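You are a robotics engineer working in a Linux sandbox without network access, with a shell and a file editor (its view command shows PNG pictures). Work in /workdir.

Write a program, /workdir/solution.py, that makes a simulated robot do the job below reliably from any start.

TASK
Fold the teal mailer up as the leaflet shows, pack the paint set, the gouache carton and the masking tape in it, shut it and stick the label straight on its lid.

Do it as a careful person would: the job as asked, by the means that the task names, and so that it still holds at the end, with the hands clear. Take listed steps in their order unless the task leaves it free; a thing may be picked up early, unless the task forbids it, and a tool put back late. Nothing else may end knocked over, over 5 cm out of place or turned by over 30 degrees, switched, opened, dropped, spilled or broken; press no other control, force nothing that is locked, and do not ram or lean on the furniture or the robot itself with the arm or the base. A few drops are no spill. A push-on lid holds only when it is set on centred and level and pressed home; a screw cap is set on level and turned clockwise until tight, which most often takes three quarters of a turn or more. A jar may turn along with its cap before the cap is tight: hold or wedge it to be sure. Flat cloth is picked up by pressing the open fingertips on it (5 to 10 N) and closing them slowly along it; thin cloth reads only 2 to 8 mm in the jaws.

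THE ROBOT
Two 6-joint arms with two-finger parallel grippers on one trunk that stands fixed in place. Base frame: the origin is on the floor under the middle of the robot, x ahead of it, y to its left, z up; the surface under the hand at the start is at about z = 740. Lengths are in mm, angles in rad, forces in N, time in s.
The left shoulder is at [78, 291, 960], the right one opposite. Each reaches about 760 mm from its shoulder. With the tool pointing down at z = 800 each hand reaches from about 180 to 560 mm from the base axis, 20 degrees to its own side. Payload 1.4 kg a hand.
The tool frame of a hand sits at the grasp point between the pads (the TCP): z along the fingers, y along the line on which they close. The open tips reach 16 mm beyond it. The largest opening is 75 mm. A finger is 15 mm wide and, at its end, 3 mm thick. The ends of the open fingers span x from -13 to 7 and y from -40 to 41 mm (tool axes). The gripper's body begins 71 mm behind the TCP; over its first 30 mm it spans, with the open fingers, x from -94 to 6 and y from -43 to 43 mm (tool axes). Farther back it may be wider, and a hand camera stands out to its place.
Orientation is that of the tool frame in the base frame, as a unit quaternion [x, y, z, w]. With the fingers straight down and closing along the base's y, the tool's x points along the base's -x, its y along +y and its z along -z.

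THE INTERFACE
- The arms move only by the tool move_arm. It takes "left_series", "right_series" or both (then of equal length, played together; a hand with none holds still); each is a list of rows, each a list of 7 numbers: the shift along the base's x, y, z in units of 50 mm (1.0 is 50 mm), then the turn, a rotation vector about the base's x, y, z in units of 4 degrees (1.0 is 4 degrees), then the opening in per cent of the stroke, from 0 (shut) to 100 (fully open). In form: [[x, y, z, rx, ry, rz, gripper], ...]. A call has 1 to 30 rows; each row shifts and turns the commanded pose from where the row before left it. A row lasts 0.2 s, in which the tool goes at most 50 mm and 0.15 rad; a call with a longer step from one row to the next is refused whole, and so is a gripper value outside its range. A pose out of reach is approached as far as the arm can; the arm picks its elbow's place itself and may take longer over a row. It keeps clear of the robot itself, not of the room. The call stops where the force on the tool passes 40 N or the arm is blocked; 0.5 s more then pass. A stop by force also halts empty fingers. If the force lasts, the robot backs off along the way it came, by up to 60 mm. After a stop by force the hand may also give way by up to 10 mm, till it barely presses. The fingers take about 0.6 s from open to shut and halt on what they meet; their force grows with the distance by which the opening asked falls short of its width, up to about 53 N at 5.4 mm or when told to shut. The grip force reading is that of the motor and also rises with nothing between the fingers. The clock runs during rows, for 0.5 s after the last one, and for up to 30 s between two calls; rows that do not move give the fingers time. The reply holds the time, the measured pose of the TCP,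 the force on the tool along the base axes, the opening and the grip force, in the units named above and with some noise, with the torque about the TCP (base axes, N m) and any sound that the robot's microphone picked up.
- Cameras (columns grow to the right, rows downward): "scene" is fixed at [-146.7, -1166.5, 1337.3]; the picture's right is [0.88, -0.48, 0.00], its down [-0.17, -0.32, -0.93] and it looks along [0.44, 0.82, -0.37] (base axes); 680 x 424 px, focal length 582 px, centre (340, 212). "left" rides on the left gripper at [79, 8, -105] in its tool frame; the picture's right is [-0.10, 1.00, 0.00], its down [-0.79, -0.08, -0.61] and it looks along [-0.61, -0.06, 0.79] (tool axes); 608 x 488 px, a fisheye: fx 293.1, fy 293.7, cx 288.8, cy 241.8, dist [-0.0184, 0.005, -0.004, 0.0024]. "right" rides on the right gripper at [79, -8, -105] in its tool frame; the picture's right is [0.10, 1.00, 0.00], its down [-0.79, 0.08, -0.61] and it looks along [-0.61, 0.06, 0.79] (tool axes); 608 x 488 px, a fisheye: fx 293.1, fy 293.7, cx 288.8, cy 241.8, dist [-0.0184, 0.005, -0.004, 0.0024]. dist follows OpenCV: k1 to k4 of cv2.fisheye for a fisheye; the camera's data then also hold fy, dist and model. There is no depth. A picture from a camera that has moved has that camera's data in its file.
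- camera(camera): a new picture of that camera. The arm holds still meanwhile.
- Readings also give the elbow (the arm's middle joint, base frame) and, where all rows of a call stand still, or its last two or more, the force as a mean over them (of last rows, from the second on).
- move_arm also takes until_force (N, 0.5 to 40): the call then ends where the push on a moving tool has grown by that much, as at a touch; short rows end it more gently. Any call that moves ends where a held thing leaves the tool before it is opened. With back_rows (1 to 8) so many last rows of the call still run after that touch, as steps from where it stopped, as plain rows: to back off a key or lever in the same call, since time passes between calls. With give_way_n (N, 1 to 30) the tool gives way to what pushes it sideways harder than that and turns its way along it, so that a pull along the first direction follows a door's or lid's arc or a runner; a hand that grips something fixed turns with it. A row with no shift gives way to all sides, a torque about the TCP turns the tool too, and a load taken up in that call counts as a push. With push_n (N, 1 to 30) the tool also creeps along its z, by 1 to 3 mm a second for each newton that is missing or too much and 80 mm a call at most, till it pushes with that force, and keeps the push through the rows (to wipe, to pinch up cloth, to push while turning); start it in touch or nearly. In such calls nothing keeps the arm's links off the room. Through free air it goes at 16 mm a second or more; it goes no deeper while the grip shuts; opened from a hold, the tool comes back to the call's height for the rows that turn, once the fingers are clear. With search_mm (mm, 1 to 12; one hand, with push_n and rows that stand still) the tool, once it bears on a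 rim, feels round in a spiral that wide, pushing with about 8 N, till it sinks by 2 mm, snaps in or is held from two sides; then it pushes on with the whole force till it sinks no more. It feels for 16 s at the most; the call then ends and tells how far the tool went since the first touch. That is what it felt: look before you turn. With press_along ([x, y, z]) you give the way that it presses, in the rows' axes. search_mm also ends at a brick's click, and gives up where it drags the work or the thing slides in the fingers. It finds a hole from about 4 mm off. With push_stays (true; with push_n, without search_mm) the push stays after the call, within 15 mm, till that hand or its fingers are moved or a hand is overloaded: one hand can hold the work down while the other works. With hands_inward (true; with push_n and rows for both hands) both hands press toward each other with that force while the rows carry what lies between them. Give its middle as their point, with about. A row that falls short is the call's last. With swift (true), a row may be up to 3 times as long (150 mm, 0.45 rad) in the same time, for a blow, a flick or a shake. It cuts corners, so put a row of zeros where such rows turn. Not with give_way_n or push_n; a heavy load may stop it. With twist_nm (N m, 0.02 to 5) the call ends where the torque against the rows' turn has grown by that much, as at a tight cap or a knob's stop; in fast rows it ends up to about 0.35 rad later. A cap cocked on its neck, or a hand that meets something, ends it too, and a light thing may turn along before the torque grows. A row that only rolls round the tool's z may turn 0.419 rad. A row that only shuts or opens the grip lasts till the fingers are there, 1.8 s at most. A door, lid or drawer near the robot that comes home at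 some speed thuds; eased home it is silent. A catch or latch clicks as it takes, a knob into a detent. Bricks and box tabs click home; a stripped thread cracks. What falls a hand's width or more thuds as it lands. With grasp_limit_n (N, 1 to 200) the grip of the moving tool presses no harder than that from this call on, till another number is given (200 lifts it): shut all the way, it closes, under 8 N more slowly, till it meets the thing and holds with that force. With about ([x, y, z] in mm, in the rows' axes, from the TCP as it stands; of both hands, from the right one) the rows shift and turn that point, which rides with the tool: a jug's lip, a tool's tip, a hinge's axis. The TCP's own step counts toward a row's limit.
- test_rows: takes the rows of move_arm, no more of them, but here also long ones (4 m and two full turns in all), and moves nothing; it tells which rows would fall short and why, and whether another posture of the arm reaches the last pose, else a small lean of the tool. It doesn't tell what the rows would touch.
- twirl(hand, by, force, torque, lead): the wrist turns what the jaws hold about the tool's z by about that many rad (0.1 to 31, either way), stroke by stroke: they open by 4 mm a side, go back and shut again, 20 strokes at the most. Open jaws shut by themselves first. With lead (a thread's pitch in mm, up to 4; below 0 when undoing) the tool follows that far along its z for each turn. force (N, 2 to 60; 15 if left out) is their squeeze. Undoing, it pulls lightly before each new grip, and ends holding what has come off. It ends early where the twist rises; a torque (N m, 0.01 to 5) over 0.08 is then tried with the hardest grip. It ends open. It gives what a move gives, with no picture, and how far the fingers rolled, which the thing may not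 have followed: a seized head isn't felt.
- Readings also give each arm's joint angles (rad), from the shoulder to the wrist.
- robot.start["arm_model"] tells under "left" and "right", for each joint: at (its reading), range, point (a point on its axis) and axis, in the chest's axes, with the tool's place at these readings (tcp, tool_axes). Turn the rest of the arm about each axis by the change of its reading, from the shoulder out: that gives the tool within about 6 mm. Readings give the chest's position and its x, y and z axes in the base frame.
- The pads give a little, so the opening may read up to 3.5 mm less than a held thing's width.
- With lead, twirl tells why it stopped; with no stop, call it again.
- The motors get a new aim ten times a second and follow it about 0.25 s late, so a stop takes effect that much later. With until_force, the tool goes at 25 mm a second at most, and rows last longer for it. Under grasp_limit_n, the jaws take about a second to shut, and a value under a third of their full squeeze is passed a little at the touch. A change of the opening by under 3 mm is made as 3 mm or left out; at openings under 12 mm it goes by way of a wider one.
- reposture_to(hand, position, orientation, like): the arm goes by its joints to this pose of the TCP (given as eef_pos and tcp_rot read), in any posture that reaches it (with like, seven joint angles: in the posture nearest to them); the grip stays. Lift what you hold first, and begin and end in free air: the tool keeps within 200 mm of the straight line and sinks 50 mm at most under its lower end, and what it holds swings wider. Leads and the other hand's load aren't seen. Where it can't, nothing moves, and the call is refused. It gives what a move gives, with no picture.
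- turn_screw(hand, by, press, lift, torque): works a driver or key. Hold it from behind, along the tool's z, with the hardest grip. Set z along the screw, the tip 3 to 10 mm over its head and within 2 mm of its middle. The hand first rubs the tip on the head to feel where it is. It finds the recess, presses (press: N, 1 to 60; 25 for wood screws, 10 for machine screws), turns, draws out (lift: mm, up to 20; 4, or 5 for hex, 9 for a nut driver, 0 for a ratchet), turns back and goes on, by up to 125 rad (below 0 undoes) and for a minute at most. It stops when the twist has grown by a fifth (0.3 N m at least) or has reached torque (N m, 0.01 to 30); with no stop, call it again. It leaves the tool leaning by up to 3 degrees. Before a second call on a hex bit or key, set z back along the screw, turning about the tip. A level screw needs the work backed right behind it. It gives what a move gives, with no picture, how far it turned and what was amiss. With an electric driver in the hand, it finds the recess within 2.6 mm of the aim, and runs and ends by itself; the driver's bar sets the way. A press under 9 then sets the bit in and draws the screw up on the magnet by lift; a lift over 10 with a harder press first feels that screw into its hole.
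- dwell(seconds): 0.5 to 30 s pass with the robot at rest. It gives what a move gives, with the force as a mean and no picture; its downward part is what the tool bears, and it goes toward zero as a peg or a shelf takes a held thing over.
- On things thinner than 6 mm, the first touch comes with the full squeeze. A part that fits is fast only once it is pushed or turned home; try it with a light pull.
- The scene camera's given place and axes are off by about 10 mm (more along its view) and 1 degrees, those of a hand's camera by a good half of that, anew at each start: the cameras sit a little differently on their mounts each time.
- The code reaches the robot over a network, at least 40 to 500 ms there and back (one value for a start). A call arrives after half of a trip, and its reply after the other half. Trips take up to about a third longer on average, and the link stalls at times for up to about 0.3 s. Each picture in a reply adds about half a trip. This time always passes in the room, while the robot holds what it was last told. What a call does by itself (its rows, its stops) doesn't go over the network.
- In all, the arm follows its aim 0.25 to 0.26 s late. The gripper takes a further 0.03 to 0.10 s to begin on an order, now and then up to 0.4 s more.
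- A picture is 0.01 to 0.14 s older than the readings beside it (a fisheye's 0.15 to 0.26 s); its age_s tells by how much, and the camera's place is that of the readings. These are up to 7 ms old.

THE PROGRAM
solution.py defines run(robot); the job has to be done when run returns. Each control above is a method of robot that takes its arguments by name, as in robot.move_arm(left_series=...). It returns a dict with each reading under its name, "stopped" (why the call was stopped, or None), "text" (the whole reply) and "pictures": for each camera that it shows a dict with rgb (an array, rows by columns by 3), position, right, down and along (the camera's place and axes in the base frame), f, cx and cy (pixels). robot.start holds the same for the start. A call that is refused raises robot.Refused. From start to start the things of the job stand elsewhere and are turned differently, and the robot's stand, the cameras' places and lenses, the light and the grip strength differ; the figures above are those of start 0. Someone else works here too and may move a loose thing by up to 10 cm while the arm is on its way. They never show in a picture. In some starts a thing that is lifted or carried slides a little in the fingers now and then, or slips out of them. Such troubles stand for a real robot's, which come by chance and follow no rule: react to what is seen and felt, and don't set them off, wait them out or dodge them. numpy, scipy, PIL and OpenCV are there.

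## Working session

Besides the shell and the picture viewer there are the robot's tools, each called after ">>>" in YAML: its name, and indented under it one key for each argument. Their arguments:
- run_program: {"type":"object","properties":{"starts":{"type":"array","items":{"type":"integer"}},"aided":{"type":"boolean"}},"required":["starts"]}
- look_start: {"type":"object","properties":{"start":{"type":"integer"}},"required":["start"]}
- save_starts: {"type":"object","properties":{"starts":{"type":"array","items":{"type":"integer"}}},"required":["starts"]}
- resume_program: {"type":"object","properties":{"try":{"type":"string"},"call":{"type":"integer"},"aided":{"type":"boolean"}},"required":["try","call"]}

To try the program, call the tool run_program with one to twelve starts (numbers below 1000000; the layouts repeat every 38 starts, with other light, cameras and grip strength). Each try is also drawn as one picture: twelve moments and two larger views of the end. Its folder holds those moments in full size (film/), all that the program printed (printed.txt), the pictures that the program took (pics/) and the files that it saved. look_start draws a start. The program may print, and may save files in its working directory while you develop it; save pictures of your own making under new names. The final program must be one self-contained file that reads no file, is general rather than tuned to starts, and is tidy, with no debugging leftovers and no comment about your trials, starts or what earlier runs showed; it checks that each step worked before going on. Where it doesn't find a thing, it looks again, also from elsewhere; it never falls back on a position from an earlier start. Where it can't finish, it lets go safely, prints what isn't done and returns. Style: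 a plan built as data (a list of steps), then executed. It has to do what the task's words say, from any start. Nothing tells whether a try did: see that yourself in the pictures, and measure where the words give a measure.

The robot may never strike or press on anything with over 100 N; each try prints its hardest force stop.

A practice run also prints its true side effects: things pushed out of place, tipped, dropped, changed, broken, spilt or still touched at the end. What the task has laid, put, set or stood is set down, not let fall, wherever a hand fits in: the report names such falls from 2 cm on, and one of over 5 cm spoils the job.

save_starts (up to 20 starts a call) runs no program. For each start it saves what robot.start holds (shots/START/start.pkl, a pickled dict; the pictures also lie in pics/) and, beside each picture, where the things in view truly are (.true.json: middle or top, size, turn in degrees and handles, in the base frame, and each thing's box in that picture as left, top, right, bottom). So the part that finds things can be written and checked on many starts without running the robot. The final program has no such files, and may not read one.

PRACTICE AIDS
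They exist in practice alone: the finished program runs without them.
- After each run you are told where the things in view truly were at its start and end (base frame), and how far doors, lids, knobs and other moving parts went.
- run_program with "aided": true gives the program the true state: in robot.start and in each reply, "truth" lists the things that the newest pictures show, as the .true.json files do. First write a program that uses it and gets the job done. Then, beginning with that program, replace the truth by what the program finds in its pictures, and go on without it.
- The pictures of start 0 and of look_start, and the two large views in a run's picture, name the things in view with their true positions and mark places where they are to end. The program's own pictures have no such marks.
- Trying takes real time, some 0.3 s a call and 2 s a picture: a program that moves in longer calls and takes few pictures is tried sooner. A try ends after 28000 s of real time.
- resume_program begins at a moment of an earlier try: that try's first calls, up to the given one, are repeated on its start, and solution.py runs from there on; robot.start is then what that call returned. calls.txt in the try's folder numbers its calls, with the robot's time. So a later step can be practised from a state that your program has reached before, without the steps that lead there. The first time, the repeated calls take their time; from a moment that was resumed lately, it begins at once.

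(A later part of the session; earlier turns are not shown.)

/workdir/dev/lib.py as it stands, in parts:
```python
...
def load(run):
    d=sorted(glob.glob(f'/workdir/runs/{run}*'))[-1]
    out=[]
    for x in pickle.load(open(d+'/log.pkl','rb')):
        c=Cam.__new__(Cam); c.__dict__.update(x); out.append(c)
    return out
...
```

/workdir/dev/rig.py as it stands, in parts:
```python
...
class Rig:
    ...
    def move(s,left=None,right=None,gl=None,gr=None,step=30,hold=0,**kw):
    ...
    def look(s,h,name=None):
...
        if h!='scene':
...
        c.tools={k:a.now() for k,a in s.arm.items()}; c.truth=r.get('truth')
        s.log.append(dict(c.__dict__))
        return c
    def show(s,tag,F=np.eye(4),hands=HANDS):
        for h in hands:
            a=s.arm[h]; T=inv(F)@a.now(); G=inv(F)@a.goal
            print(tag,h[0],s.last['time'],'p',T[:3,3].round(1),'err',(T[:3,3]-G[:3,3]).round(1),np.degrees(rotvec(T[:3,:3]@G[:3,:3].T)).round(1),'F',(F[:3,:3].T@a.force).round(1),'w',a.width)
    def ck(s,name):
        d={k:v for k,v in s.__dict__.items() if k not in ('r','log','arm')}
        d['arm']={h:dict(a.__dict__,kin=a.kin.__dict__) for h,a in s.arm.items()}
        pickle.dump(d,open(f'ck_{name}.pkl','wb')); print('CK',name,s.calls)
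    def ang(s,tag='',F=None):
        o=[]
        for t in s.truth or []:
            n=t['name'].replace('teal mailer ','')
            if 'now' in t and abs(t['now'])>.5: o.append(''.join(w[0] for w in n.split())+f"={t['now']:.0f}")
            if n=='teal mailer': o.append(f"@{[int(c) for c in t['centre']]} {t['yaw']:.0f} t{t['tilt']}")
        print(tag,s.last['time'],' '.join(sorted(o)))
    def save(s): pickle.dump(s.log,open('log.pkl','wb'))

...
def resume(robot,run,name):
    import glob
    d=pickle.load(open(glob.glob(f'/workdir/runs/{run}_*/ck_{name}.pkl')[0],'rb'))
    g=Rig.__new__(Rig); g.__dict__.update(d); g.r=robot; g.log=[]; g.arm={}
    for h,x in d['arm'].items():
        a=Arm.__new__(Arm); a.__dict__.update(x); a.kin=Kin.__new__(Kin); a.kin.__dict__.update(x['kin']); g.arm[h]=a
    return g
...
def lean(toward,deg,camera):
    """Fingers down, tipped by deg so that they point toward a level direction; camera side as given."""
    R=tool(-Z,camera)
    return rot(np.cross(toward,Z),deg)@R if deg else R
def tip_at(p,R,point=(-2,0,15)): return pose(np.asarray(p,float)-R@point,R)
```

```bash
cd /workdir; ls; ls dev; cat dev/mk.sh; wc -l dev/*.py; cat dev/base.py
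```

```text
__pycache__
dev
pics
runs
shots
solution.py
start0
base.py
blank.py
dry.py
e1.py
e2.py
e3.py
e4.py
e5.py
lib.py
mk.sh
rig.py
v.py
#!/bin/bash
# usage: mk.sh file...  -> concatenates into solution.py
cd /workdir/dev; cat "$@" > ../solution.py; python3 -m py_compile ../solution.py
   76 dev/base.py
   56 dev/blank.py
   32 dev/dry.py
   17 dev/e1.py
   24 dev/e2.py
    9 dev/e3.py
   16 dev/e4.py
   14 dev/e5.py
   15 dev/lib.py
  170 dev/rig.py
    8 dev/v.py
  437 total
import math, time, pickle
import numpy as np, cv2
from scipy.spatial.transform import Rotation as Rot

np.set_printoptions(precision=1,suppress=True,linewidth=200)
HANDS=('left','right')
def unit(v):
    v=np.asarray(v,float); return v/np.linalg.norm(v)
def rot(axis,deg): return Rot.from_rotvec(unit(axis)*math.radians(deg)).as_matrix()
def pose(p,R):
    T=np.eye(4); T[:3,:3]=R; T[:3,3]=p; return T
DOWN=np.diag([-1.,1,-1])
def tool(z,x):
    z=unit(z); x=np.asarray(x,float); x=unit(x-z*(x@z)); return np.c_[x,np.cross(z,x),z]
def read_pose(r,h): return pose(r[h+'_eef_pos'],Rot.from_quat(r[h+'_tcp_rot']).as_matrix())

class Kin:
    def __init__(s,start,h):
        m=start['arm_model'][h]; idx=[0,1,3,4,5,6]
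        C=np.array(start['chest axes']).T; c=np.array(start['chest position'])
        s.at=np.array(m['at'])[idx]; s.rng=np.array(m['range'])[idx]
        s.pt=np.array(m['point'])[idx]@C.T+c; s.ax=np.array(m['axis'])[idx]@C.T
        s.ax/=np.linalg.norm(s.ax,axis=1)[:,None]
        s.T0=pose(C@np.array(m['tcp'])+c,Rot.from_matrix(C@np.array(m['tool_axes']).T).as_matrix())
    def fk(s,q,jac=False):
        T=np.eye(4); P=[];A=[]
        for i in range(6):
            P.append(T[:3,:3]@s.pt[i]+T[:3,3]); A.append(T[:3,:3]@s.ax[i])
            R=cv2.Rodrigues(s.ax[i]*(q[i]-s.at[i]))[0]
            T=T@pose(s.pt[i]-R@s.pt[i],R)
        T=T@s.T0
        if not jac: return T
        P=np.array(P);A=np.array(A)
        return T,np.r_[np.cross(A,T[:3,3]-P).T,A.T],P,A
    def ik(s,T,q=None,offset=0):
        q=(s.at if q is None else q).copy()
        for _ in range(60):
            F,J,_,_=s.fk(q+offset,True)
            e=np.r_[T[:3,3]-F[:3,3],200*cv2.Rodrigues(T[:3,:3]@F[:3,:3].T)[0].ravel()]
            if np.linalg.norm(e)<.02: break
            J=J*np.r_[1,1,1,200,200,200][:,None]
            d=np.linalg.solve(J.T@J+25*np.eye(6),J.T@e)
            d*=min(1,.4/np.abs(d).max())
            q=np.clip(q+d,s.rng[:,0],s.rng[:,1])
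        return q,np.linalg.norm(e)

class Cam:
    def __init__(s,p):
        s.rgb=p['rgb']; s.f=np.array([p['f'],p.get('fy',p['f'])]); s.c=np.array([p['cx'],p['cy']])
        s.k=np.array(p['dist']) if p.get('model')=='fisheye' else None
        s.T=pose(p['position'],Rot.from_matrix(np.c_[p['right'],p['down'],p['along']]).as_matrix())
    def project(s,P,T=None):
        T=s.T if T is None else T
        X=(np.asarray(P,float)-T[:3,3])@T[:3,:3]
        if s.k is None: return X[...,:2]/np.maximum(X[...,2:],1e-6)*s.f+s.c
        r=np.hypot(X[...,0],X[...,1])+1e-9; t=np.arctan2(r,X[...,2]); t2=np.minimum(t*t,2.5)
        d=t*(1+t2*(s.k[0]+t2*(s.k[1]+t2*(s.k[2]+t2*s.k[3]))))
        return X[...,:2]*(d/r)[...,None]*s.f+s.c
    def rays(s,uv,T=None):
        T=s.T if T is None else T
        x=(np.asarray(uv,float)-s.c)/s.f
        if s.k is None: v=np.concatenate([x,np.ones_like(x[...,:1])],-1)
        else:
            d=np.hypot(x[...,0],x[...,1])+1e-9; t=d.copy()
            for _ in range(5):
                t2=t*t; t=d/(1+t2*(s.k[0]+t2*(s.k[1]+t2*(s.k[2]+t2*s.k[3]))))
            v=np.concatenate([x*(np.sin(t)/d)[...,None],np.cos(t)[...,None]],-1)
        return v@T[:3,:3].T
    def on_plane(s,uv,z,T=None):
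        T=s.T if T is None else T
        v=s.rays(uv,T); return T[:3,3]+v*((z-T[2,3])/v[...,2])[...,None]
    def rectify(s,F,x0,x1,y0,y1,res,z=0,T=None,img=None):
        X,Y=np.meshgrid(np.arange(x0,x1,res),np.arange(y1,y0,-res))
        P=np.stack([X,Y,np.full_like(X,z,float)],-1)@F[:3,:3].T+F[:3,3]
        uv=s.project(P,T).astype(np.float32)
        return cv2.remap(s.rgb if img is None else img,uv[...,0],uv[...,1],cv2.INTER_CUBIC)
```

```bash
cd /workdir; cat dev/blank.py; cat dev/rig.py
```

```text
BOARD=3.
HALF=[(0,-100.2),(5.5,-101.6),(9.5,-105.5),(10.9,-111),(89.9,-111),(89.9,-109.4),(117.5,-107.3),(141.9,-93.3),(141.9,-63.5),(137.7,-59),
      (148.3,-57),(148.3,-53.8),(208,-50.4),(208,50.4),(148.3,53.8),(148.3,57),(137.7,59),(141.9,63.5),(141.9,93.3),(117.5,107.3),(89.9,109.4),
      (89.9,115.5),(103,123),(112,133.5),(127.5,159.5),(127.5,198),(82.5,213.5),(82.5,221),(77,221),(77,248),(74.5,258),(68.5,264),(60,267.5),(0,267.5)]
OUTLINE=np.array(HALF+[(-x,y) for x,y in HALF[-2:0:-1]],float)
def edge_samples(poly,step=5.,trim=2.5):
    P=[];N=[];I=[]
    for i,(a,b) in enumerate(zip(poly,np.roll(poly,-1,0))):
        L=np.linalg.norm(b-a)
        if L<9: continue
        d=(b-a)/L
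        for t in np.linspace(trim,L-trim,max(2,int(L/step))):
            P.append(a+d*t);N.append((d[1],-d[0]));I.append(i)
    return np.array(P),np.array(N),np.array(I)
def tealness(rgb):
    f=rgb.astype(np.float32); return (f[...,1]-f[...,0])/(f[...,1]+f[...,0]+20)
def sample(img,uv):
    uv=np.asarray(uv,np.float32); return cv2.remap(img,uv[...,0],uv[...,1],cv2.INTER_LINEAR)
def find_edges(cam,uv,n,reach):
    """Offsets along n at which teal gives way to the table."""
    f=cam.rgb.astype(np.float32)
    t=np.arange(-reach-4,reach+4.01,.5)
    S=sample(f,uv[:,None]+t[None,:,None]*n[:,None])
    R,G,B=S[...,0],S[...,1],S[...,2]
    teal=(G-R)/(G+R+20); wood=(R-B)/(R+B+20)
    k=np.arange(8,len(t)-8)
    g=(R[:,k+1]-R[:,k-1]+R[:,k+2]-R[:,k-2])
    ok=(np.maximum(teal[:,k-8],teal[:,k-5])>.14)&(wood[:,k+6]>.06)&(R[:,k+6]>1.4*R[:,k-6])
    g=np.where(ok,g,0)*(1-.3*np.abs(t[k])/reach)
    j=g.argmax(1); i=np.arange(len(uv)); good=g[i,j]>15
    j=j+8
    w=np.clip(j[:,None]+np.arange(-6,7),0,len(t)-1); r=R[i[:,None],w]
    lo=r[:,:5].min(1); hi=r[:,-2:].mean(1)
    frac=np.clip((r-lo[:,None])/np.maximum(hi-lo,1)[:,None],0,1)
    return t[j]+.5*(6.5-frac.sum(1)),good
def nudge(T,x): return T@pose(x[:3],cv2.Rodrigues(np.asarray(x[3:6])/200.)[0])
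def fit_flat(cam,T,reaches=(20,12,6,3,2),full=False):
    """T: the camera's pose in the blank's frame; refined on the outline."""
    P2,N2,I=edge_samples(OUTLINE)
    N=np.c_[N2,np.zeros(len(N2))]; D=np.cross([0,0,1],N)
    for reach in reaches:
        facing=((T[:2,3]-P2)*N2).sum(1)>0
        P=np.c_[P2,np.where(facing,0,BOARD)]
        uv=cam.project(P,T); d=cam.project(P+D,T)-uv; d/=np.linalg.norm(d,axis=1)[:,None]
        n=np.c_[d[:,1],-d[:,0]]; n*=np.sign(((cam.project(P+N,T)-uv)*n).sum(1))[:,None]
        off,good=find_edges(cam,uv,n,reach)
        if good.sum()<20: return T,0,9
        tgt=uv+n*off[:,None]
        for _ in range(4):
            f=lambda x:((cam.project(P,nudge(T,x))-tgt)*n).sum(1)[good]
            r=f(np.zeros(6)); J=np.array([(f(e*.1)-r)/.1 for e in np.eye(6)]).T
            s=max(.3,1.5*np.median(np.abs(r))); w=1/(1+(r/(2*s))**2)
            T=nudge(T,-np.linalg.solve(J.T@(J*w[:,None])+.01*np.eye(6),J.T@(w*r)))
    if full: return T,P[good],n[good],tgt[good],I[good],r
    return T,int(good.sum()),float(np.median(np.abs(r)))

from scipy.optimize import least_squares
TABLE=740.
FRICTION=np.radians([.14,.33,.27,.25,.24,.16])
JOINTS=[0,1,3,4,5,6]
inv=np.linalg.inv
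def rotvec(R): return cv2.Rodrigues(np.ascontiguousarray(R))[0].ravel()
def blend(A,B,t): return pose(A[:3,3]+(B[:3,3]-A[:3,3])*t,cv2.Rodrigues(rotvec(B[:3,:3]@A[:3,:3].T)*t)[0]@A[:3,:3])
def shifted(T,d): return pose(T[:3,3]+d,T[:3,:3])
def apply(T,P): return np.asarray(P,float)@T[:3,:3].T+T[:3,3]
class Trouble(Exception): pass

class Arm:
    def __init__(s,start,h):
        s.h=h; s.side=1 if h=='left' else -1; s.kin=Kin(start,h)
        s.offset=np.zeros(6); s.read(start)
        s.sent=s.seen.copy()
        s.mount0=inv(s.seen)@Cam(start['pictures'][h]).T; s.mount=s.mount0.copy()
        s.goal=s.now(); s.trim=np.zeros(6); s.lead=np.zeros(6); s.aim=s.q.copy(); s.grip=min(100.,s.width/.75)
    def read(s,r):
        s.seen=read_pose(r,s.h); s.q=np.array(r[s.h+'_joint angles'])[JOINTS]
        s.width=r[s.h+'_grip_width']; s.force=np.array(r[s.h+'_force'])
    def now(s): return s.kin.fk(s.q+s.offset)
    def solve(s,T,q):
        q,e=s.kin.ik(T,q,s.offset)
        return q,e
    def command(s,q):
        s.lead=np.clip(s.lead+(q-s.aim)/.002,-1,1); s.aim=q
        return s.kin.fk(q+s.trim+FRICTION*s.lead)

class Rig:
    def __init__(s,robot):
        s.r=robot; s.last=robot.start; s.arm={h:Arm(robot.start,h) for h in HANDS}; s.calls=0; s.log=[]
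    def take(s,r):
        s.last=r; s.calls+=1; s.truth=r.get('truth')
        for a in s.arm.values(): a.read(r)
    def move(s,left=None,right=None,gl=None,gr=None,step=30,hold=0,**kw):
        ways={h:list(T) if isinstance(T,list) else [T] for h,T in zip(HANDS,(left,right)) if T is not None}
        for h,g in zip(HANDS,(gl,gr)):
            if g is not None:
                s.arm[h].grip=g/.75; ways.setdefault(h,[s.arm[h].goal])
        n=max(map(len,ways.values()))
        dense={h:[] for h in ways}; at={h:s.arm[h].goal for h in ways}
        for k in range(n):
            to={h:w[min(k,len(w)-1)] for h,w in ways.items()}
            m=max(max(1,math.ceil(np.linalg.norm(to[h][:3,3]-at[h][:3,3])/step),math.ceil(np.linalg.norm(rotvec(to[h][:3,:3]@at[h][:3,:3].T))/min(.13,step/120))) for h in ways)
            for h in ways: dense[h]+=[blend(at[h],to[h],(i+1)/m) for i in range(m)]
            at=to
        rows={}; sent={}
        for h,way in dense.items():
            a=s.arm[h]; q=a.q.copy(); prev=a.sent; rows[h]=[]; sent[h]=[]
            for T in way+[way[-1]]*hold:
                q,e=a.solve(T,q)
                if e>3: raise Trouble(f'{h} hand cannot reach {T[:3,3].round()} {e:.0f} {q.round(2)}')
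                C=a.command(q); d=C[:3,3]-prev[:3,3]; w=rotvec(C[:3,:3]@prev[:3,:3].T)
                if np.linalg.norm(d)<.1 and np.linalg.norm(w)<1e-3: d=w=np.zeros(3)
                d=d*min(1,49.5/(np.linalg.norm(d)+1e-9)); w=w*min(1,.148/(np.linalg.norm(w)+1e-9))
                prev=pose(prev[:3,3]+d,cv2.Rodrigues(w)[0]@prev[:3,:3]); sent[h].append((prev,T))
                rows[h].append([*map(float,d/50),*map(float,np.degrees(w)/4),float(a.grip)])
        N=len(next(iter(rows.values())))
        for i in range(0,N,30):
            s.take(s.r.move_arm(**{h+'_series':v[i:i+30] for h,v in rows.items()},**kw))
            for h in ways: s.arm[h].sent,s.arm[h].goal=sent[h][min(i+30,N)-1]
            notes=[l for l in s.last['text'].split('\n') if 'out of reach' in l or 'short' in l]
            if s.last['stopped'] or notes:
                print('STOP',s.last['time'],s.last['stopped'],notes)
                for h in ways:
                    a=s.arm[h]; a.sent=a.seen.copy(); a.goal=a.now(); a.aim=a.q.copy(); a.trim=-FRICTION*a.lead
                return False
        return True
    def settle(s,*hands,tol=.8,tries=3):
        for _ in range(tries):
            off=[h for h in hands if np.linalg.norm(s.arm[h].now()[:3,3]-s.arm[h].goal[:3,3])>tol]
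            if not off: return
            for h in off:
                a=s.arm[h]; e=a.aim-a.q; e[np.abs(e)<.0008]=0; a.trim+=e; a.lead=np.where(e,np.sign(e),a.lead)
            s.move(**{h:s.arm[h].goal for h in off},hold=1)
    def look(s,h,name=None):
        r=s.r.camera(camera=h); s.calls+=1; s.truth=r.get('truth'); c=Cam(r['pictures'][h]); c.hand=h; c.name=name
        if h!='scene':
            a=s.arm[h]; c.q=a.q.copy(); c.T=a.now()@a.mount; c.width=a.width; c.lag=a.aim+a.trim-a.q
        c.tools={k:a.now() for k,a in s.arm.items()}; c.truth=r.get('truth')
        s.log.append(dict(c.__dict__))
        return c
    def show(s,tag,F=np.eye(4),hands=HANDS):
        for h in hands:
            a=s.arm[h]; T=inv(F)@a.now(); G=inv(F)@a.goal
            print(tag,h[0],s.last['time'],'p',T[:3,3].round(1),'err',(T[:3,3]-G[:3,3]).round(1),np.degrees(rotvec(T[:3,:3]@G[:3,:3].T)).round(1),'F',(F[:3,:3].T@a.force).round(1),'w',a.width)
    def ck(s,name):
        d={k:v for k,v in s.__dict__.items() if k not in ('r','log','arm')}
        d['arm']={h:dict(a.__dict__,kin=a.kin.__dict__) for h,a in s.arm.items()}
        pickle.dump(d,open(f'ck_{name}.pkl','wb')); print('CK',name,s.calls)
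    def ang(s,tag='',F=None):
        o=[]
        for t in s.truth or []:
            n=t['name'].replace('teal mailer ','')
            if 'now' in t and abs(t['now'])>.5: o.append(''.join(w[0] for w in n.split())+f"={t['now']:.0f}")
            if n=='teal mailer': o.append(f"@{[int(c) for c in t['centre']]} {t['yaw']:.0f} t{t['tilt']}")
        print(tag,s.last['time'],' '.join(sorted(o)))
    def save(s): pickle.dump(s.log,open('log.pkl','wb'))

def finger_tips(cam):
    """Pixels of the two open fingertips: the dark shapes' points farthest up the picture."""
    g=cam.rgb.astype(np.float32).max(2); out=[]
    for y in (-39,39):
        u,v=cam.project([7,y,16],cam.mount).round().astype(int)
        win=cv2.resize(g[v-28:v+29,u-28:u+29],None,fx=4,fy=4,interpolation=cv2.INTER_LINEAR)
        dark=np.percentile(win,3); bg=np.median(win[:40]); 
        n,lab,st,_=cv2.connectedComponentsWithStats(cv2.morphologyEx((win<(dark+bg)/2).astype(np.uint8),cv2.MORPH_OPEN,np.ones((7,7))))
        k=[i for i in range(1,n) if st[i,1]+st[i,3]==len(win)]
        if not k: return None
        ys,xs=np.nonzero(lab==max(k,key=lambda i:st[i,4])); top=ys.min()
        out.append([(xs[ys<top+10].mean()+.5)/4-.5+u-28,(top)/4-.5+v-28])
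    return np.array(out)

def calibrate(rig,views,F):
    """views: (hand, joint readings, camera pose in the blank's frame, tip pixels, cam)."""
    def unpack(p):
        return F@pose([p[0],p[1],0],rot([0,0,1],p[2])),{h:(np.radians(p[3+12*i:9+12*i]),nudge(rig.arm[h].mount0,p[9+12*i:15+12*i])) for i,h in enumerate(HANDS)}
    def res(p):
        B,m=unpack(p); r=[]
        for h,q,T,tips,cam in views:
            A=rig.arm[h].kin.fk(q+m[h][0]); C=B@T@inv(m[h][1])
            r+=[*(A[:3,3]-C[:3,3])/.8,*rotvec(A[:3,:3]@C[:3,:3].T)*200/.6]
        for h in HANDS:
            v=[x for x in views if x[0]==h and x[3] is not None]
            if v and TIPS is not None: r+=[*(v[0][4].project(TIPS,m[h][1])-np.median([x[3] for x in v],0)).ravel()/.5]
        return np.r_[r,p[:3]/[30,30,10],p[3:]/np.tile([.5,.6,.5,2,2,2,4,4,4,1.5,1.5,1.5],2)]
    o=least_squares(res,np.zeros(27),loss='soft_l1',f_scale=2.)
    B,m=unpack(o.x)
    for h in HANDS:
        a=rig.arm[h]; a.offset,a.mount=m[h]; a.goal=a.kin.fk(a.aim+a.offset); a.trim=np.mean([v[4].lag for v in views if v[0]==h],0)
    print('cal',o.x.round(1),'rms',np.sqrt(np.mean(o.fun[:6*len(views)]**2)).round(2))
    return B
TIPS=np.array([[5.5,-39,15],[5.5,39.6,15]])
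def reachable(a,T,margin=.05):
    q,e=a.solve(T,a.kin.at); return e<.5 and np.min(np.minimum(q-a.kin.rng[:,0],a.kin.rng[:,1]-q))>margin
def survey(rig,F):
    views=[]; c=apply(F,[0,50,0])
    for h in HANDS:
        a=rig.arm[h]; o=HANDS[h=='left']
        az=math.degrees(math.atan2(c[1]-a.side*300,c[0]-60))
        first=True
        for rad,lat,z,out,roll,yaw in ((-40,0,900,0,0,0),(-20,-70,840,15,25,-50),(-90,0,850,0,0,0),(0,70,840,15,-25,50),(30,0,830,25,0,0)):
            for back in range(0,200,20):
                T=pose(np.r_[c[:2],z]+rot([0,0,1],az)@[rad-back,lat,0],rot([0,0,1],az)@rot([0,1,0],-out)@rot([1,0,0],roll)@rot([0,0,1],yaw)@DOWN)
                if reachable(a,T,.12): break
            rig.move(**{h:T},**({o:pose([250,-a.side*380,980],DOWN)} if first else {}),hold=1,step=45); first=False
            cam=rig.look(h,'cal'); cam.mount=a.mount
            Tc,n,e=fit_flat(cam,inv(F)@cam.T,(40,30,20,12,6,3,2))
            if n>90 and e<.35: views.append((h,cam.q,Tc,finger_tips(cam),cam))
        print(h,np.degrees([v[4].lag for v in views if v[0]==h]).std(0).round(2).tolist())
    return calibrate(rig,views,F)
def thing(r,n): return next((t for t in r['truth'] if t['name']==n),None)
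def true_frame(r):
    m=thing(r,'teal mailer'); return pose(m['centre'][:2]+[TABLE],rot([0,0,1],m['yaw']))

def resume(robot,run,name):
    import glob
    d=pickle.load(open(glob.glob(f'/workdir/runs/{run}_*/ck_{name}.pkl')[0],'rb'))
    g=Rig.__new__(Rig); g.__dict__.update(d); g.r=robot; g.log=[]; g.arm={}
    for h,x in d['arm'].items():
        a=Arm.__new__(Arm); a.__dict__.update(x); a.kin=Kin.__new__(Kin); a.kin.__dict__.update(x['kin']); g.arm[h]=a
    return g
X,Y,Z=np.eye(3)
def lean(toward,deg,camera):
    """Fingers down, tipped by deg so that they point toward a level direction; camera side as given."""
    R=tool(-Z,camera)
    return rot(np.cross(toward,Z),deg)@R if deg else R
def tip_at(p,R,point=(-2,0,15)): return pose(np.asarray(p,float)-R@point,R)
```

```bash
cd /workdir; cat dev/e5.py; echo ------; cat dev/e4.py; echo -----; cat dev/e1.py; echo ----; cat dev/lib.py dev/v.py dev/dry.py; ls runs; ls runs/014*; cat shots/13/pics/000_left.true.json | head -c 6000
```

```text
def run(robot):
    g=resume(robot,'011','cal'); F=g.F
    h='right'; a=g.arm[h]
    g.look('scene')
    def drag(p,moves,yaw0=0,press=22):
        F=true_frame({'truth':g.truth}); c=apply(F,p)
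        def at(d,yaw,z): return tip_at(c+np.r_[d,z],rot(Z,yaw0+yaw)@DOWN)
        g.move(right=at([0,0],0,50),gr=75); g.move(right=at([0,0],0,-press),step=15); g.ang('down')
        for d,yaw in moves:
            g.move(right=at(d,yaw,-press),step=12,hold=1); g.ang(f'{d} {yaw}'); g.show('',hands=[h])
        g.move(right=at(d,yaw,50)); g.ang('up')
    drag([0,0,0],[([0,50],0),([0,50],20),([0,50],-10)],20)
    drag([0,165,0],[([-30,0],0),([-30,0],15)],20)
    g.ck('a'); g.save()
------
def run(robot):
    g=resume(robot,'011','cal'); F=g.F
    def P(p,R,pt=(-2,0,15)): return F@tip_at(p,R,pt)
    h='right'; a=g.arm[h]
    g.move(right=P([0,0,120],lean(X,0,-Y)))
    n=X; d=141
    R0=lean(n,0,-Y); sg=-np.sign(R0[:,1]@n)
    def at(ang,z,w,d=d): return P(n*d+Z*z,lean(n,ang,-Y),(-2,sg*w/2,15))
    g.move(right=at(-2,40,72),gr=72); g.move(right=at(-2,10,72),step=15,hold=1)
    g.move(right=at(-2,-20,72),step=10,hold=1); g.show('down',F,[h]); g.look('right')
    g.move(gr=0,hold=1,grasp_limit_n=6); g.show('shut',F,[h]); g.ang()
    w=a.width; d=141+36-w/2
    g.move(right=at(45,-22,w-6,d),step=20); g.show(45,F,[h]); g.ang(g.last['right_grip_force']); g.look('right')
    g.move(right=a.goal,hold=3); g.show(45,F,[h]); g.ang(g.last['right_grip_force'])
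    g.move(gr=75,hold=3); g.move(right=shifted(a.goal,[0,0,60]),hold=5); g.ang('free'); g.look('right')
    g.ck('a'); g.save()
-----
def run(robot):
    b=Bot(robot)
    b.go(left=pose([300,330,1000],DOWN),right=pose([400,-100,900],DOWN)); b.show('a')
    print(b.last['text']); print(b.last.keys(), list(b.last.get('pictures',{})))
    r=b.pic('right'); print(r['text'],r.keys())
    b.go(right=b.cmd['right'],hold=3); b.show('still')
    b.go(right=b.cmd['right'],hold=3); b.show('still')
    # camera straight down over the blank
    Rv=rot([0,1,0],38)@DOWN
    b.go(right=pose([420,-100,860],rot([0,1,0],20)@DOWN)); b.show('b'); b.pic('right')
    b.go(right=pose([480,-160,860],rot([0,0,1],-40)@rot([0,1,0],20)@DOWN)); b.show('c'); b.pic('right')
    b.go(right=pose([420,-420,930],DOWN)); b.show('d'); b.pic('right')
    b.go(right=pose([440,-440,860],DOWN)); b.show('d'); b.pic('right')
    b.go(left=pose([570,200,900],rot([0,1,0],-10)@DOWN)); b.show('e'); b.pic('left')
    b.go(left=pose([500,0,860],rot([0,0,1],30)@rot([0,1,0],10)@DOWN)); b.show('e'); b.pic('left')
    b.pic('scene')
    b.save()
----
for _f in ('base','blank','rig'): exec(open(f'/workdir/dev/{_f}.py').read())
import glob
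np.set_printoptions(precision=1,suppress=True,linewidth=200)
def load(run):
    d=sorted(glob.glob(f'/workdir/runs/{run}*'))[-1]
    out=[]
    for x in pickle.load(open(d+'/log.pkl','rb')):
        c=Cam.__new__(Cam); c.__dict__.update(x); out.append(c)
    return out
def sheet(ims,n,fn='/tmp/m.png',rgb=True):
    H=max(i.shape[0] for i in ims); W=max(i.shape[1] for i in ims)
    ims=[cv2.copyMakeBorder(np.ascontiguousarray(i),0,H-i.shape[0],0,W-i.shape[1],0) for i in ims]
    while len(ims)%n: ims.append(ims[0]*0)
    m=np.vstack([np.hstack(ims[i:i+n]) for i in range(0,len(ims),n)])
    cv2.imwrite(fn,m[...,::-1] if rgb else m)
import sys
exec(open('/workdir/dev/lib.py').read())
L=[c for c in load(sys.argv[1]) if c.name!='cal']
if len(sys.argv)>2 and sys.argv[2]!='all': L=[L[int(i)] for i in sys.argv[2].split(',')]
ims=[]
for c in L:
    im=c.rgb.copy(); cv2.putText(im,f'{c.hand} {c.name}',(5,20),0,.6,(255,255,0),2); ims.append(im)
sheet(ims,min(3,len(ims)))
"""Kinematic dry run of ../solution.py from a checkpoint: dry.py RUN NAME"""
import sys,os,glob,pickle,numpy as np
src=open('/workdir/solution.py').read(); ns={}
os.makedirs('/tmp/dry',exist_ok=True); os.chdir('/tmp/dry')
exec(compile(src,'solution.py','exec'),ns)
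Rot=ns['Rot']; HANDS=ns['HANDS']
st=pickle.load(open('/workdir/shots/0/start.pkl','rb'))
class Mock:
    start=st
    def bind(s,g):
        s.g=g; s.T={h:a.sent.copy() for h,a in g.arm.items()}; s.q={h:a.q.copy() for h,a in g.arm.items()}; s.w={h:a.width for h,a in g.arm.items()}; s.t=0
    def reply(s):
        r=dict(time=round(s.t,1),stopped=None,text='',truth=[],pictures=st['pictures'])
        for h in HANDS:
            a=s.g.arm[h]; q=s.q[h]-a.trim-ns['FRICTION']*a.lead; T=a.kin.fk(q)
            r[h+'_eef_pos']=T[:3,3]; r[h+'_tcp_rot']=Rot.from_matrix(T[:3,:3]).as_quat(); r[h+'_joint angles']=np.insert(q,2,0)
            r[h+'_grip_width']=s.w[h]; r[h+'_force']=[0,0,0]; r[h+'_grip_force']=0; r[h+'_ft_torque']=[0,0,0]
        return r
    def move_arm(s,left_series=None,right_series=None,**kw):
        for h,rows in zip(HANDS,(left_series,right_series)):
            for r in rows or []:
                T=s.T[h]; s.T[h]=ns['pose'](T[:3,3]+np.array(r[:3])*50,Rot.from_rotvec(np.radians(np.array(r[3:6])*4)).as_matrix()@T[:3,:3]); s.w[h]=r[6]*.75
                s.q[h]=s.g.arm[h].kin.ik(s.T[h],s.q[h])[0]
        s.t+=.7+.2*len(left_series or right_series)
        return s.reply()
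    def camera(s,camera): return s.reply()
    def dwell(s,seconds): return s.reply()
m=Mock(); old=ns['resume']
def res(robot,*a):
    g=old(robot,*a); m.bind(g); return g
ns['resume']=res; ns['print']=lambda *a,**k:None
ns['run'](m); print('dry ok',round(m.t))
003_start0
004_start13
004_start5
005_start13
006_start13
007_start13
008_start13
009_start13
010_start13
011_start13
012_start13
013_start13
014_start13
calls.txt
film
film.png
pics
printed.txt
solution.py
{"time_s": 0.0, "things": [{"name": "teal mailer", "centre": [388.0, -89.0, 741.0], "size": [186.0, 113.0, 3.0], "yaw": -87.0, "tilt": 0, "foot_top_z": [740.0, 743.0], "box": [-28, 183, 34, 248]}, {"name": "paint set", "centre": [575.0, 148.0, 750.0], "size": [72.0, 54.0, 21.0], "yaw": 70.0, "tilt": 0, "foot_top_z": [740.0, 761.0], "box": [84, 276, 123, 312]}, {"name": "teal mailer inside", "top": [392.0, -88.0, 743.0], "size": [142.0, 86.0], "yaw": -87.0}, {"name": "gouache carton", "centre": [302.0, 331.0, 751.0], "size": [92.0, 28.0, 22.0], "yaw": -3.0, "tilt": 0, "foot_top_z": [740.0, 762.0], "box": [97, 90, 158, 175]}, {"name": "masking tape", "centre": [435.0, 272.0, 749.0], "size": [50.0, 50.0, 19.0], "yaw": -115.0, "tilt": 0, "foot_top_z": [740.0, 759.0], "box": [108, 208, 142, 244]}, {"name": "label", "centre": [300.0, -432.0, 815.0], "size": [80.0, 66.0, 0.0], "yaw": -77.0, "tilt": 0, "foot_top_z": [815.0, 816.0]}, {"name": "teal mailer right outer wall", "centre": [394.0, -209.0, 741.0], "moves": "turns", "axis": [-1.0, -0.05, 0.0], "pivot": [393.0, -182.0, 741.0], "now": -0.0, "shut_open": [90.0, 0.0], "box": [-35, 203, -4, 251]}, {"name": "teal mailer right front ear", "centre": [311.0, -208.0, 741.0], "handles": [[316.0, -227.0, 741.0]], "moves": "turns", "axis": [-1.0, -0.05, 0.0], "pivot": [308.0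, -183.0, 741.0], "now": -0.0, "shut_open": [90.0, 0.0], "box": [-37, 186, -25, 210]}, {"name": "teal mailer right wall top", "centre": [396.0, -240.0, 741.0], "moves": "turns", "axis": [-1.0, -0.05, 0.0], "pivot": [396.0, -237.0, 741.0], "now": 0.0, "shut_open": [90.0, 0.0], "box": [-35, 209, -13, 249]}, {"name": "teal mailer front wall", "centre": [304.0, -93.0, 741.0], "moves": "turns", "axis": [-0.05, 1.0, 0.0], "pivot": [331.0, -92.0, 741.0], "now": 0.0, "shut_open": [90.0, 0.0], "box": [-37, 159, 9, 210]}, {"name": "teal mailer right inner wall", "centre": [398.0, -271.0, 741.0], "handles": [[399.0, -290.0, 741.0]], "moves": "turns", "axis": [-1.0, -0.05, 0.0], "pivot": [396.0, -243.0, 741.0], "now": 0.0, "shut_open": [90.0, 0.0], "box": [-38, 210, -14, 250]}, {"name": "teal mailer right back ear", "centre": [476.0, -199.0, 741.0], "handles": [[474.0, -219.0, 741.0]], "moves": "turns", "axis": [-1.0, -0.05, 0.0], "pivot": [477.0, -174.0, 741.0], "now": 0.0, "shut_open": [90.0, 0.0], "box": [-11, 248, 6, 266]}, {"name": "teal mailer back wall", "centre": [472.0, -84.0, 741.0], "moves": "turns", "axis": [0.05, -1.0, 0.0], "pivot": [444.0, -86.0, 741.0], "now": -0.0, "shut_open": [90.0, 0.0], "box": [-4, 239, 44, 269]}, {"name": "teal mailer left front ear", "centre": [299.0, 22.0, 741.0], "handles": [[302.0, 41.0, 741.0]], "moves": "turns", "axis": [1.0, 0.05, 0.0], "pivot": [298.0, -3.0, 741.0], "now": -0.0, "shut_open": [90.0, 0.0], "box": [-9, 155, 20, 191]}, {"name": "teal mailer left outer wall", "centre": [381.0, 32.0, 741.0], "moves": "turns", "axis": [1.0, 0.05, 0.0], "pivot": [383.0, 5.0, 741.0], "now": -0.0, "shut_open": [90.0, 0.0], "box": [3, 175, 50, 239]}, {"name": "teal mailer right lid wing", "centre": [561.0, -181.0, 741.0], "handles": [[574.0, -199.0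, 741.0]], "moves": "turns", "axis": [-1.0, -0.05, 0.0], "pivot": [557.0, -162.0, 741.0], "now": 0.0, "shut_open": [90.0, 0.0], "box": [7, 266, 30, 297]}]}
```

View /workdir/start0/pics/000_scene.png

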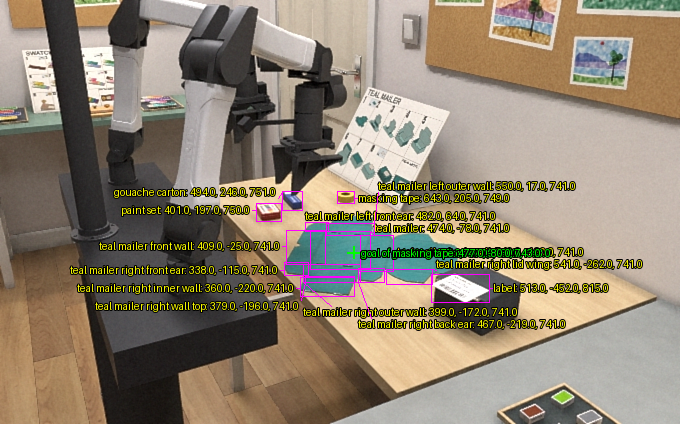

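```bash
cd /workdir/dev; cat > e6.py <<'E'
def run(robot):
    g=resume(robot,'011','cal'); F=g.F
    def P(p,R,pt=(-2,0,15)): return F@tip_at(p,R,pt)
    Rh=lean(X,25,-X)
    Rp=lean(Y,0,X)
    g.move(left=P([0,15,120],Rh),right=P([35,-125,120],Rp),gl=0,gr=0)
    g.move(left=P([0,15,20],Rh),right=P([35,-125,20],Rp))
    g.move(left=P([0,15,-18],Rh),right=P([35,-122,-3],Rp),step=10,hold=1); g.show('down',F)
    g.look('scene'); g.ang()
    g.ck('down')
    def arc(a,push,L=57.5): 
        return np.array([35,-56.5,0])+(L-push)*np.array([0,-math.cos(math.radians(a)),0])+Z*L*math.sin(math.radians(a))
    g.move(right=P(arc(0,15)-Z*3,Rp),step=10,hold=1); g.show('in',F,['right']); g.ang()
    g.move(right=[P(arc(a,15),Rp) for a in (10,20,30,40)],step=30); g.show('lift',F,['right']); g.ang(); g.look('scene'); g.look('right')
    g.move(right=g.arm['right'].goal,hold=4); g.ang()
    g.move(right=P([35,-140,45],Rp),hold=4); g.ang('free')
    g.ck('a'); g.save()
E
./mk.sh base.py blank.py rig.py e6.py; python3 dry.py
```

```text
dry ok 14
```

>>> resume_program:
  try: "011_start13"
  call: 20
  aided: true

```text
start 13: the program ran to its end; ended at 42 s after 10 calls; force stops 0; side effects: none; picture: runs/015_start13/film.png
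truly, at the start (base frame, mm): teal mailer middle [388.0, -89.0, 741.0], turned -87.0 degrees; paint set middle [575.0, 148.0, 750.0], turned 70.0 degrees; teal mailer inside top [392.0, -88.0, 743.0], turned -87.0 degrees; gouache carton middle [302.0, 331.0, 751.0], turned -3.0 degrees; masking tape middle [435.0, 272.0, 749.0], turned -115.0 degrees; label middle [300.0, -432.0, 815.0], turned -77.0 degrees; teal mailer right outer wall middle [394.0, -209.0, 741.0], turned to -0.0 degrees (shut 90.0, open 0.0); teal mailer right front ear middle [311.0, -208.0, 741.0], turned to -0.0 degrees (shut 90.0, open 0.0); teal mailer right wall top middle [396.0, -240.0, 741.0], turned to 0.0 degrees (shut 90.0, open 0.0); teal mailer front wall middle [304.0, -93.0, 741.0], turned to 0.0 degrees (shut 90.0, open 0.0); teal mailer right inner wall middle [398.0, -271.0, 741.0], turned to 0.0 degrees (shut 90.0, open 0.0); teal mailer right back ear middle [476.0, -199.0, 741.0], turned to 0.0 degrees (shut 90.0, open 0.0); teal mailer back wall middle [472.0, -84.0, 741.0], turned to -0.0 degrees (shut 90.0, open 0.0); teal mailer left front ear middle [299.0, 22.0, 741.0], turned to -0.0 degrees (shut 90.0, open 0.0); teal mailer left outer wall middle [381.0, 32.0, 741.0], turned to -0.0 degrees (shut 90.0, open 0.0); teal mailer right lid wing middle [561.0, -181.0, 741.0], turned to 0.0 degrees (shut 90.0, open 0.0)
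truly, at the end (base frame, mm): teal mailer middle [388.0, -89.0, 741.0], turned -87.0 degrees; paint set middle [575.0, 148.0, 750.0], turned 70.0 degrees; teal mailer inside top [392.0, -88.0, 743.0], turned -87.0 degrees; gouache carton middle [302.0, 331.0, 751.0], turned -3.0 degrees; masking tape middle [435.0, 272.0, 749.0], turned -115.0 degrees; label middle [300.0, -432.0, 815.0], turned -77.0 degrees; teal mailer front wall middle [304.0, -93.0, 741.0], turned to 0.0 degrees (shut 90.0, open 0.0); teal mailer right front ear middle [311.0, -208.0, 741.0], turned to -0.0 degrees (shut 90.0, open 0.0); teal mailer left outer wall middle [381.0, 32.0, 741.0], turned to -0.0 degrees (shut 90.0, open 0.0); teal mailer left wall top middle [380.0, 63.0, 741.0], turned to 0.0 degrees (shut 90.0, open 0.0); teal mailer left inner wall middle [378.0, 93.0, 741.0], turned to 0.0 degrees (shut 90.0, open 0.0); teal mailer left front ear middle [299.0, 22.0, 741.0], turned to -0.0 degrees (shut 90.0, open 0.0); teal mailer right outer wall middle [394.0, -209.0, 741.0], turned to -0.0 degrees (shut 90.0, open 0.0); teal mailer left back ear middle [464.0, 30.0, 741.0], turned to 0.0 degrees (shut 90.0, open 0.0); teal mailer right wall top middle [396.0, -240.0, 741.0], turned to 0.0 degrees (shut 90.0, open 0.0); teal mailer back wall middle [472.0, -84.0, 741.0], turned to -0.0 degrees (shut 90.0, open 0.0)
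truly, parts that move: teal mailer right outer wall turns from 90 (shut) to 0 (open) degrees: -0 at the start, -0 to -0 on the way, -0 at the end; teal mailer right front ear turns from 90 (shut) to 0 (open) degrees: -0 at the start, -0 to -0 on the way, -0 at the end; teal mailer right wall top turns from 90 (shut) to 0 (open) degrees: 0 at the start, 0 to 0 on the way, 0 at the end; teal mailer front wall turns from 90 (shut) to 0 (open) degrees: 0 at the start, 0 to 0 on the way, 0 at the end; teal mailer right inner wall turns from 90 (shut) to 0 (open) degrees: 0 at the start, 0 to 0 on the way, 0 at the end; teal mailer right back ear turns from 90 (shut) to 0 (open) degrees: 0 at the start, 0 to 0 on the way, 0 at the end; teal mailer back wall turns from 90 (shut) to 0 (open) degrees: -0 at the start, -0 to -0 on the way, -0 at the end; teal mailer left front ear turns from 90 (shut) to 0 (open) degrees: -0 at the start, -0 to -0 on the way, -0 at the end
STOP 34.4 None ['left hand out of reach, approached as far as the arm can: row 13 (row 13: the arm would meet the other arm; short by 24.0 mm and 0.07 rad)', 'right hand out of reach, approached as far as the arm can: row 13 (row 13: the arm would meet the other arm; short by 4.0 mm and 0.017 rad)']
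STOP 35.3 stopped in row 2 (left hand): the arm was blocked (arm near the other arm); the commanded pose is now the measured one ['left hand out of reach, approached as far as the arm can: row 1 (row 1: the arm would meet the other arm; short by 20.0 mm and 0.052 rad)', 'right hand out of reach, approached as far as the arm can: row 1 (row 1: the arm would meet the other arm; short by 10.0 mm and 0.017 rad)']
STOP 36.6 stopped in row 3 (left hand): the arm was blocked (arm near the other arm); the commanded pose is now the measured one []
down l 36.6 p [-134.4  -19.4  154.8] err [0. 0. 0.] [0. 0. 0.] F [-1.4 -0.4  0.3] w 0.0
down r 36.6 p [ 26.2 -76.3 117.4] err [0. 0. 0.] [0. 0. 0.] F [ 0.2 -0.4 -1.1] w 0.0
 36.6 @[388, -89, 741] -87 t0
CK down 24
STOP 37.9 None ['right hand out of reach, approached as far as the arm can: row 1 (row 1: the arm would meet the other arm; short by 10.0 mm and 0.035 rad)']
in r 37.9 p [ 26.2 -76.3 117.4] err [0. 0. 0.] [0. 0. 0.] F [-0.2 -0.2 -0.6] w 0.0
 37.9 @[388, -89, 741] -87 t0
STOP 38.8 None ['right hand out of reach, approached as far as the arm can: row 1 (row 1: the arm would meet the other arm; short by 24.0 mm and 0.07 rad)']
lift r 38.8 p [ 26.2 -76.3 117.4] err [0. 0. 0.] [0. 0. 0.] F [-0.3 -0.9 -0.3] w 0.0
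 38.8 @[388, -89, 741] -87 t0
 41.2 @[388, -89, 741] -87 t0
STOP 42.1 None ['right hand out of reach, approached as far as the arm can: row 1 (row 1: the arm would meet the other arm; short by 31.0 mm and 0.105 rad)']
free 42.1 @[388, -89, 741] -87 t0
CK a 30
```

```bash
cd /workdir; cat runs/015*/calls.txt | tail -12; python3 dev/v.py 015; python3 - <<'E'
import pickle
s=pickle.load(open('/workdir/shots/13/start.pkl','rb'))
print(s.keys()); print(s['arm_model']['right']); print(s['arm_model'].keys())
E
```

```text
19 30.6 s move_arm
20 30.8 s camera
21 34.4 s move_arm
22 35.3 s move_arm
23 36.6 s move_arm
24 36.8 s camera
25 37.9 s move_arm
26 38.8 s move_arm
27 39.0 s camera
28 39.3 s camera
29 41.2 s move_arm
30 42.1 s move_arm
dict_keys(['stopped', 'text', 'time', 'left_eef_pos', 'left_tcp_rot', 'left_force', 'left_ft_torque', 'left_grip_width', 'left_grip_force', 'left_joint angles', 'left_elbow', 'right_eef_pos', 'right_tcp_rot', 'right_force', 'right_ft_torque', 'right_grip_width', 'right_grip_force', 'right_joint angles', 'right_elbow', 'chest position', 'chest axes', 'pictures', 'arm_model'])
{'at': [0.3721, 0.36949, 0.0, 1.48353, 1.28543, 1.56294, 0.37088], 'range': [[-2.58309, 3.01942], [-1.53589, 2.05949], [0.0, 0.0], [0.03491, 3.05433], [-1.53589, 1.53589], [0.03491, 3.10669], [-2.05949, 2.05949]], 'point': [[60.0, -300.0, -40.9], [78.6, -292.7, 0.0], [78.6, -292.7, 0.0], [167.4, -258.0, 246.2], [402.2, -166.4, 235.6], [439.2, -152.0, 161.7], [402.4, -166.1, 126.3]], 'axis': [[0.0, 0.0, 1.0], [-0.3635, 0.9316, 0.0], [0.0, 0.0, 0.0], [-0.3635, 0.9316, 0.0], [-0.3635, 0.9316, 0.0], [-0.9316, -0.3635, -0.0031], [0.0001, 0.0084, -1.0]], 'slides': [False, False, False, False, False, False, False], 'tcp': [358.5, -165.0, -4.7], 'tool_axes': [[-1.0, -0.0012, -0.0001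], [-0.0012, 1.0, 0.0084], [0.0001, 0.0084, -1.0]]}
dict_keys(['left', 'right'])
```

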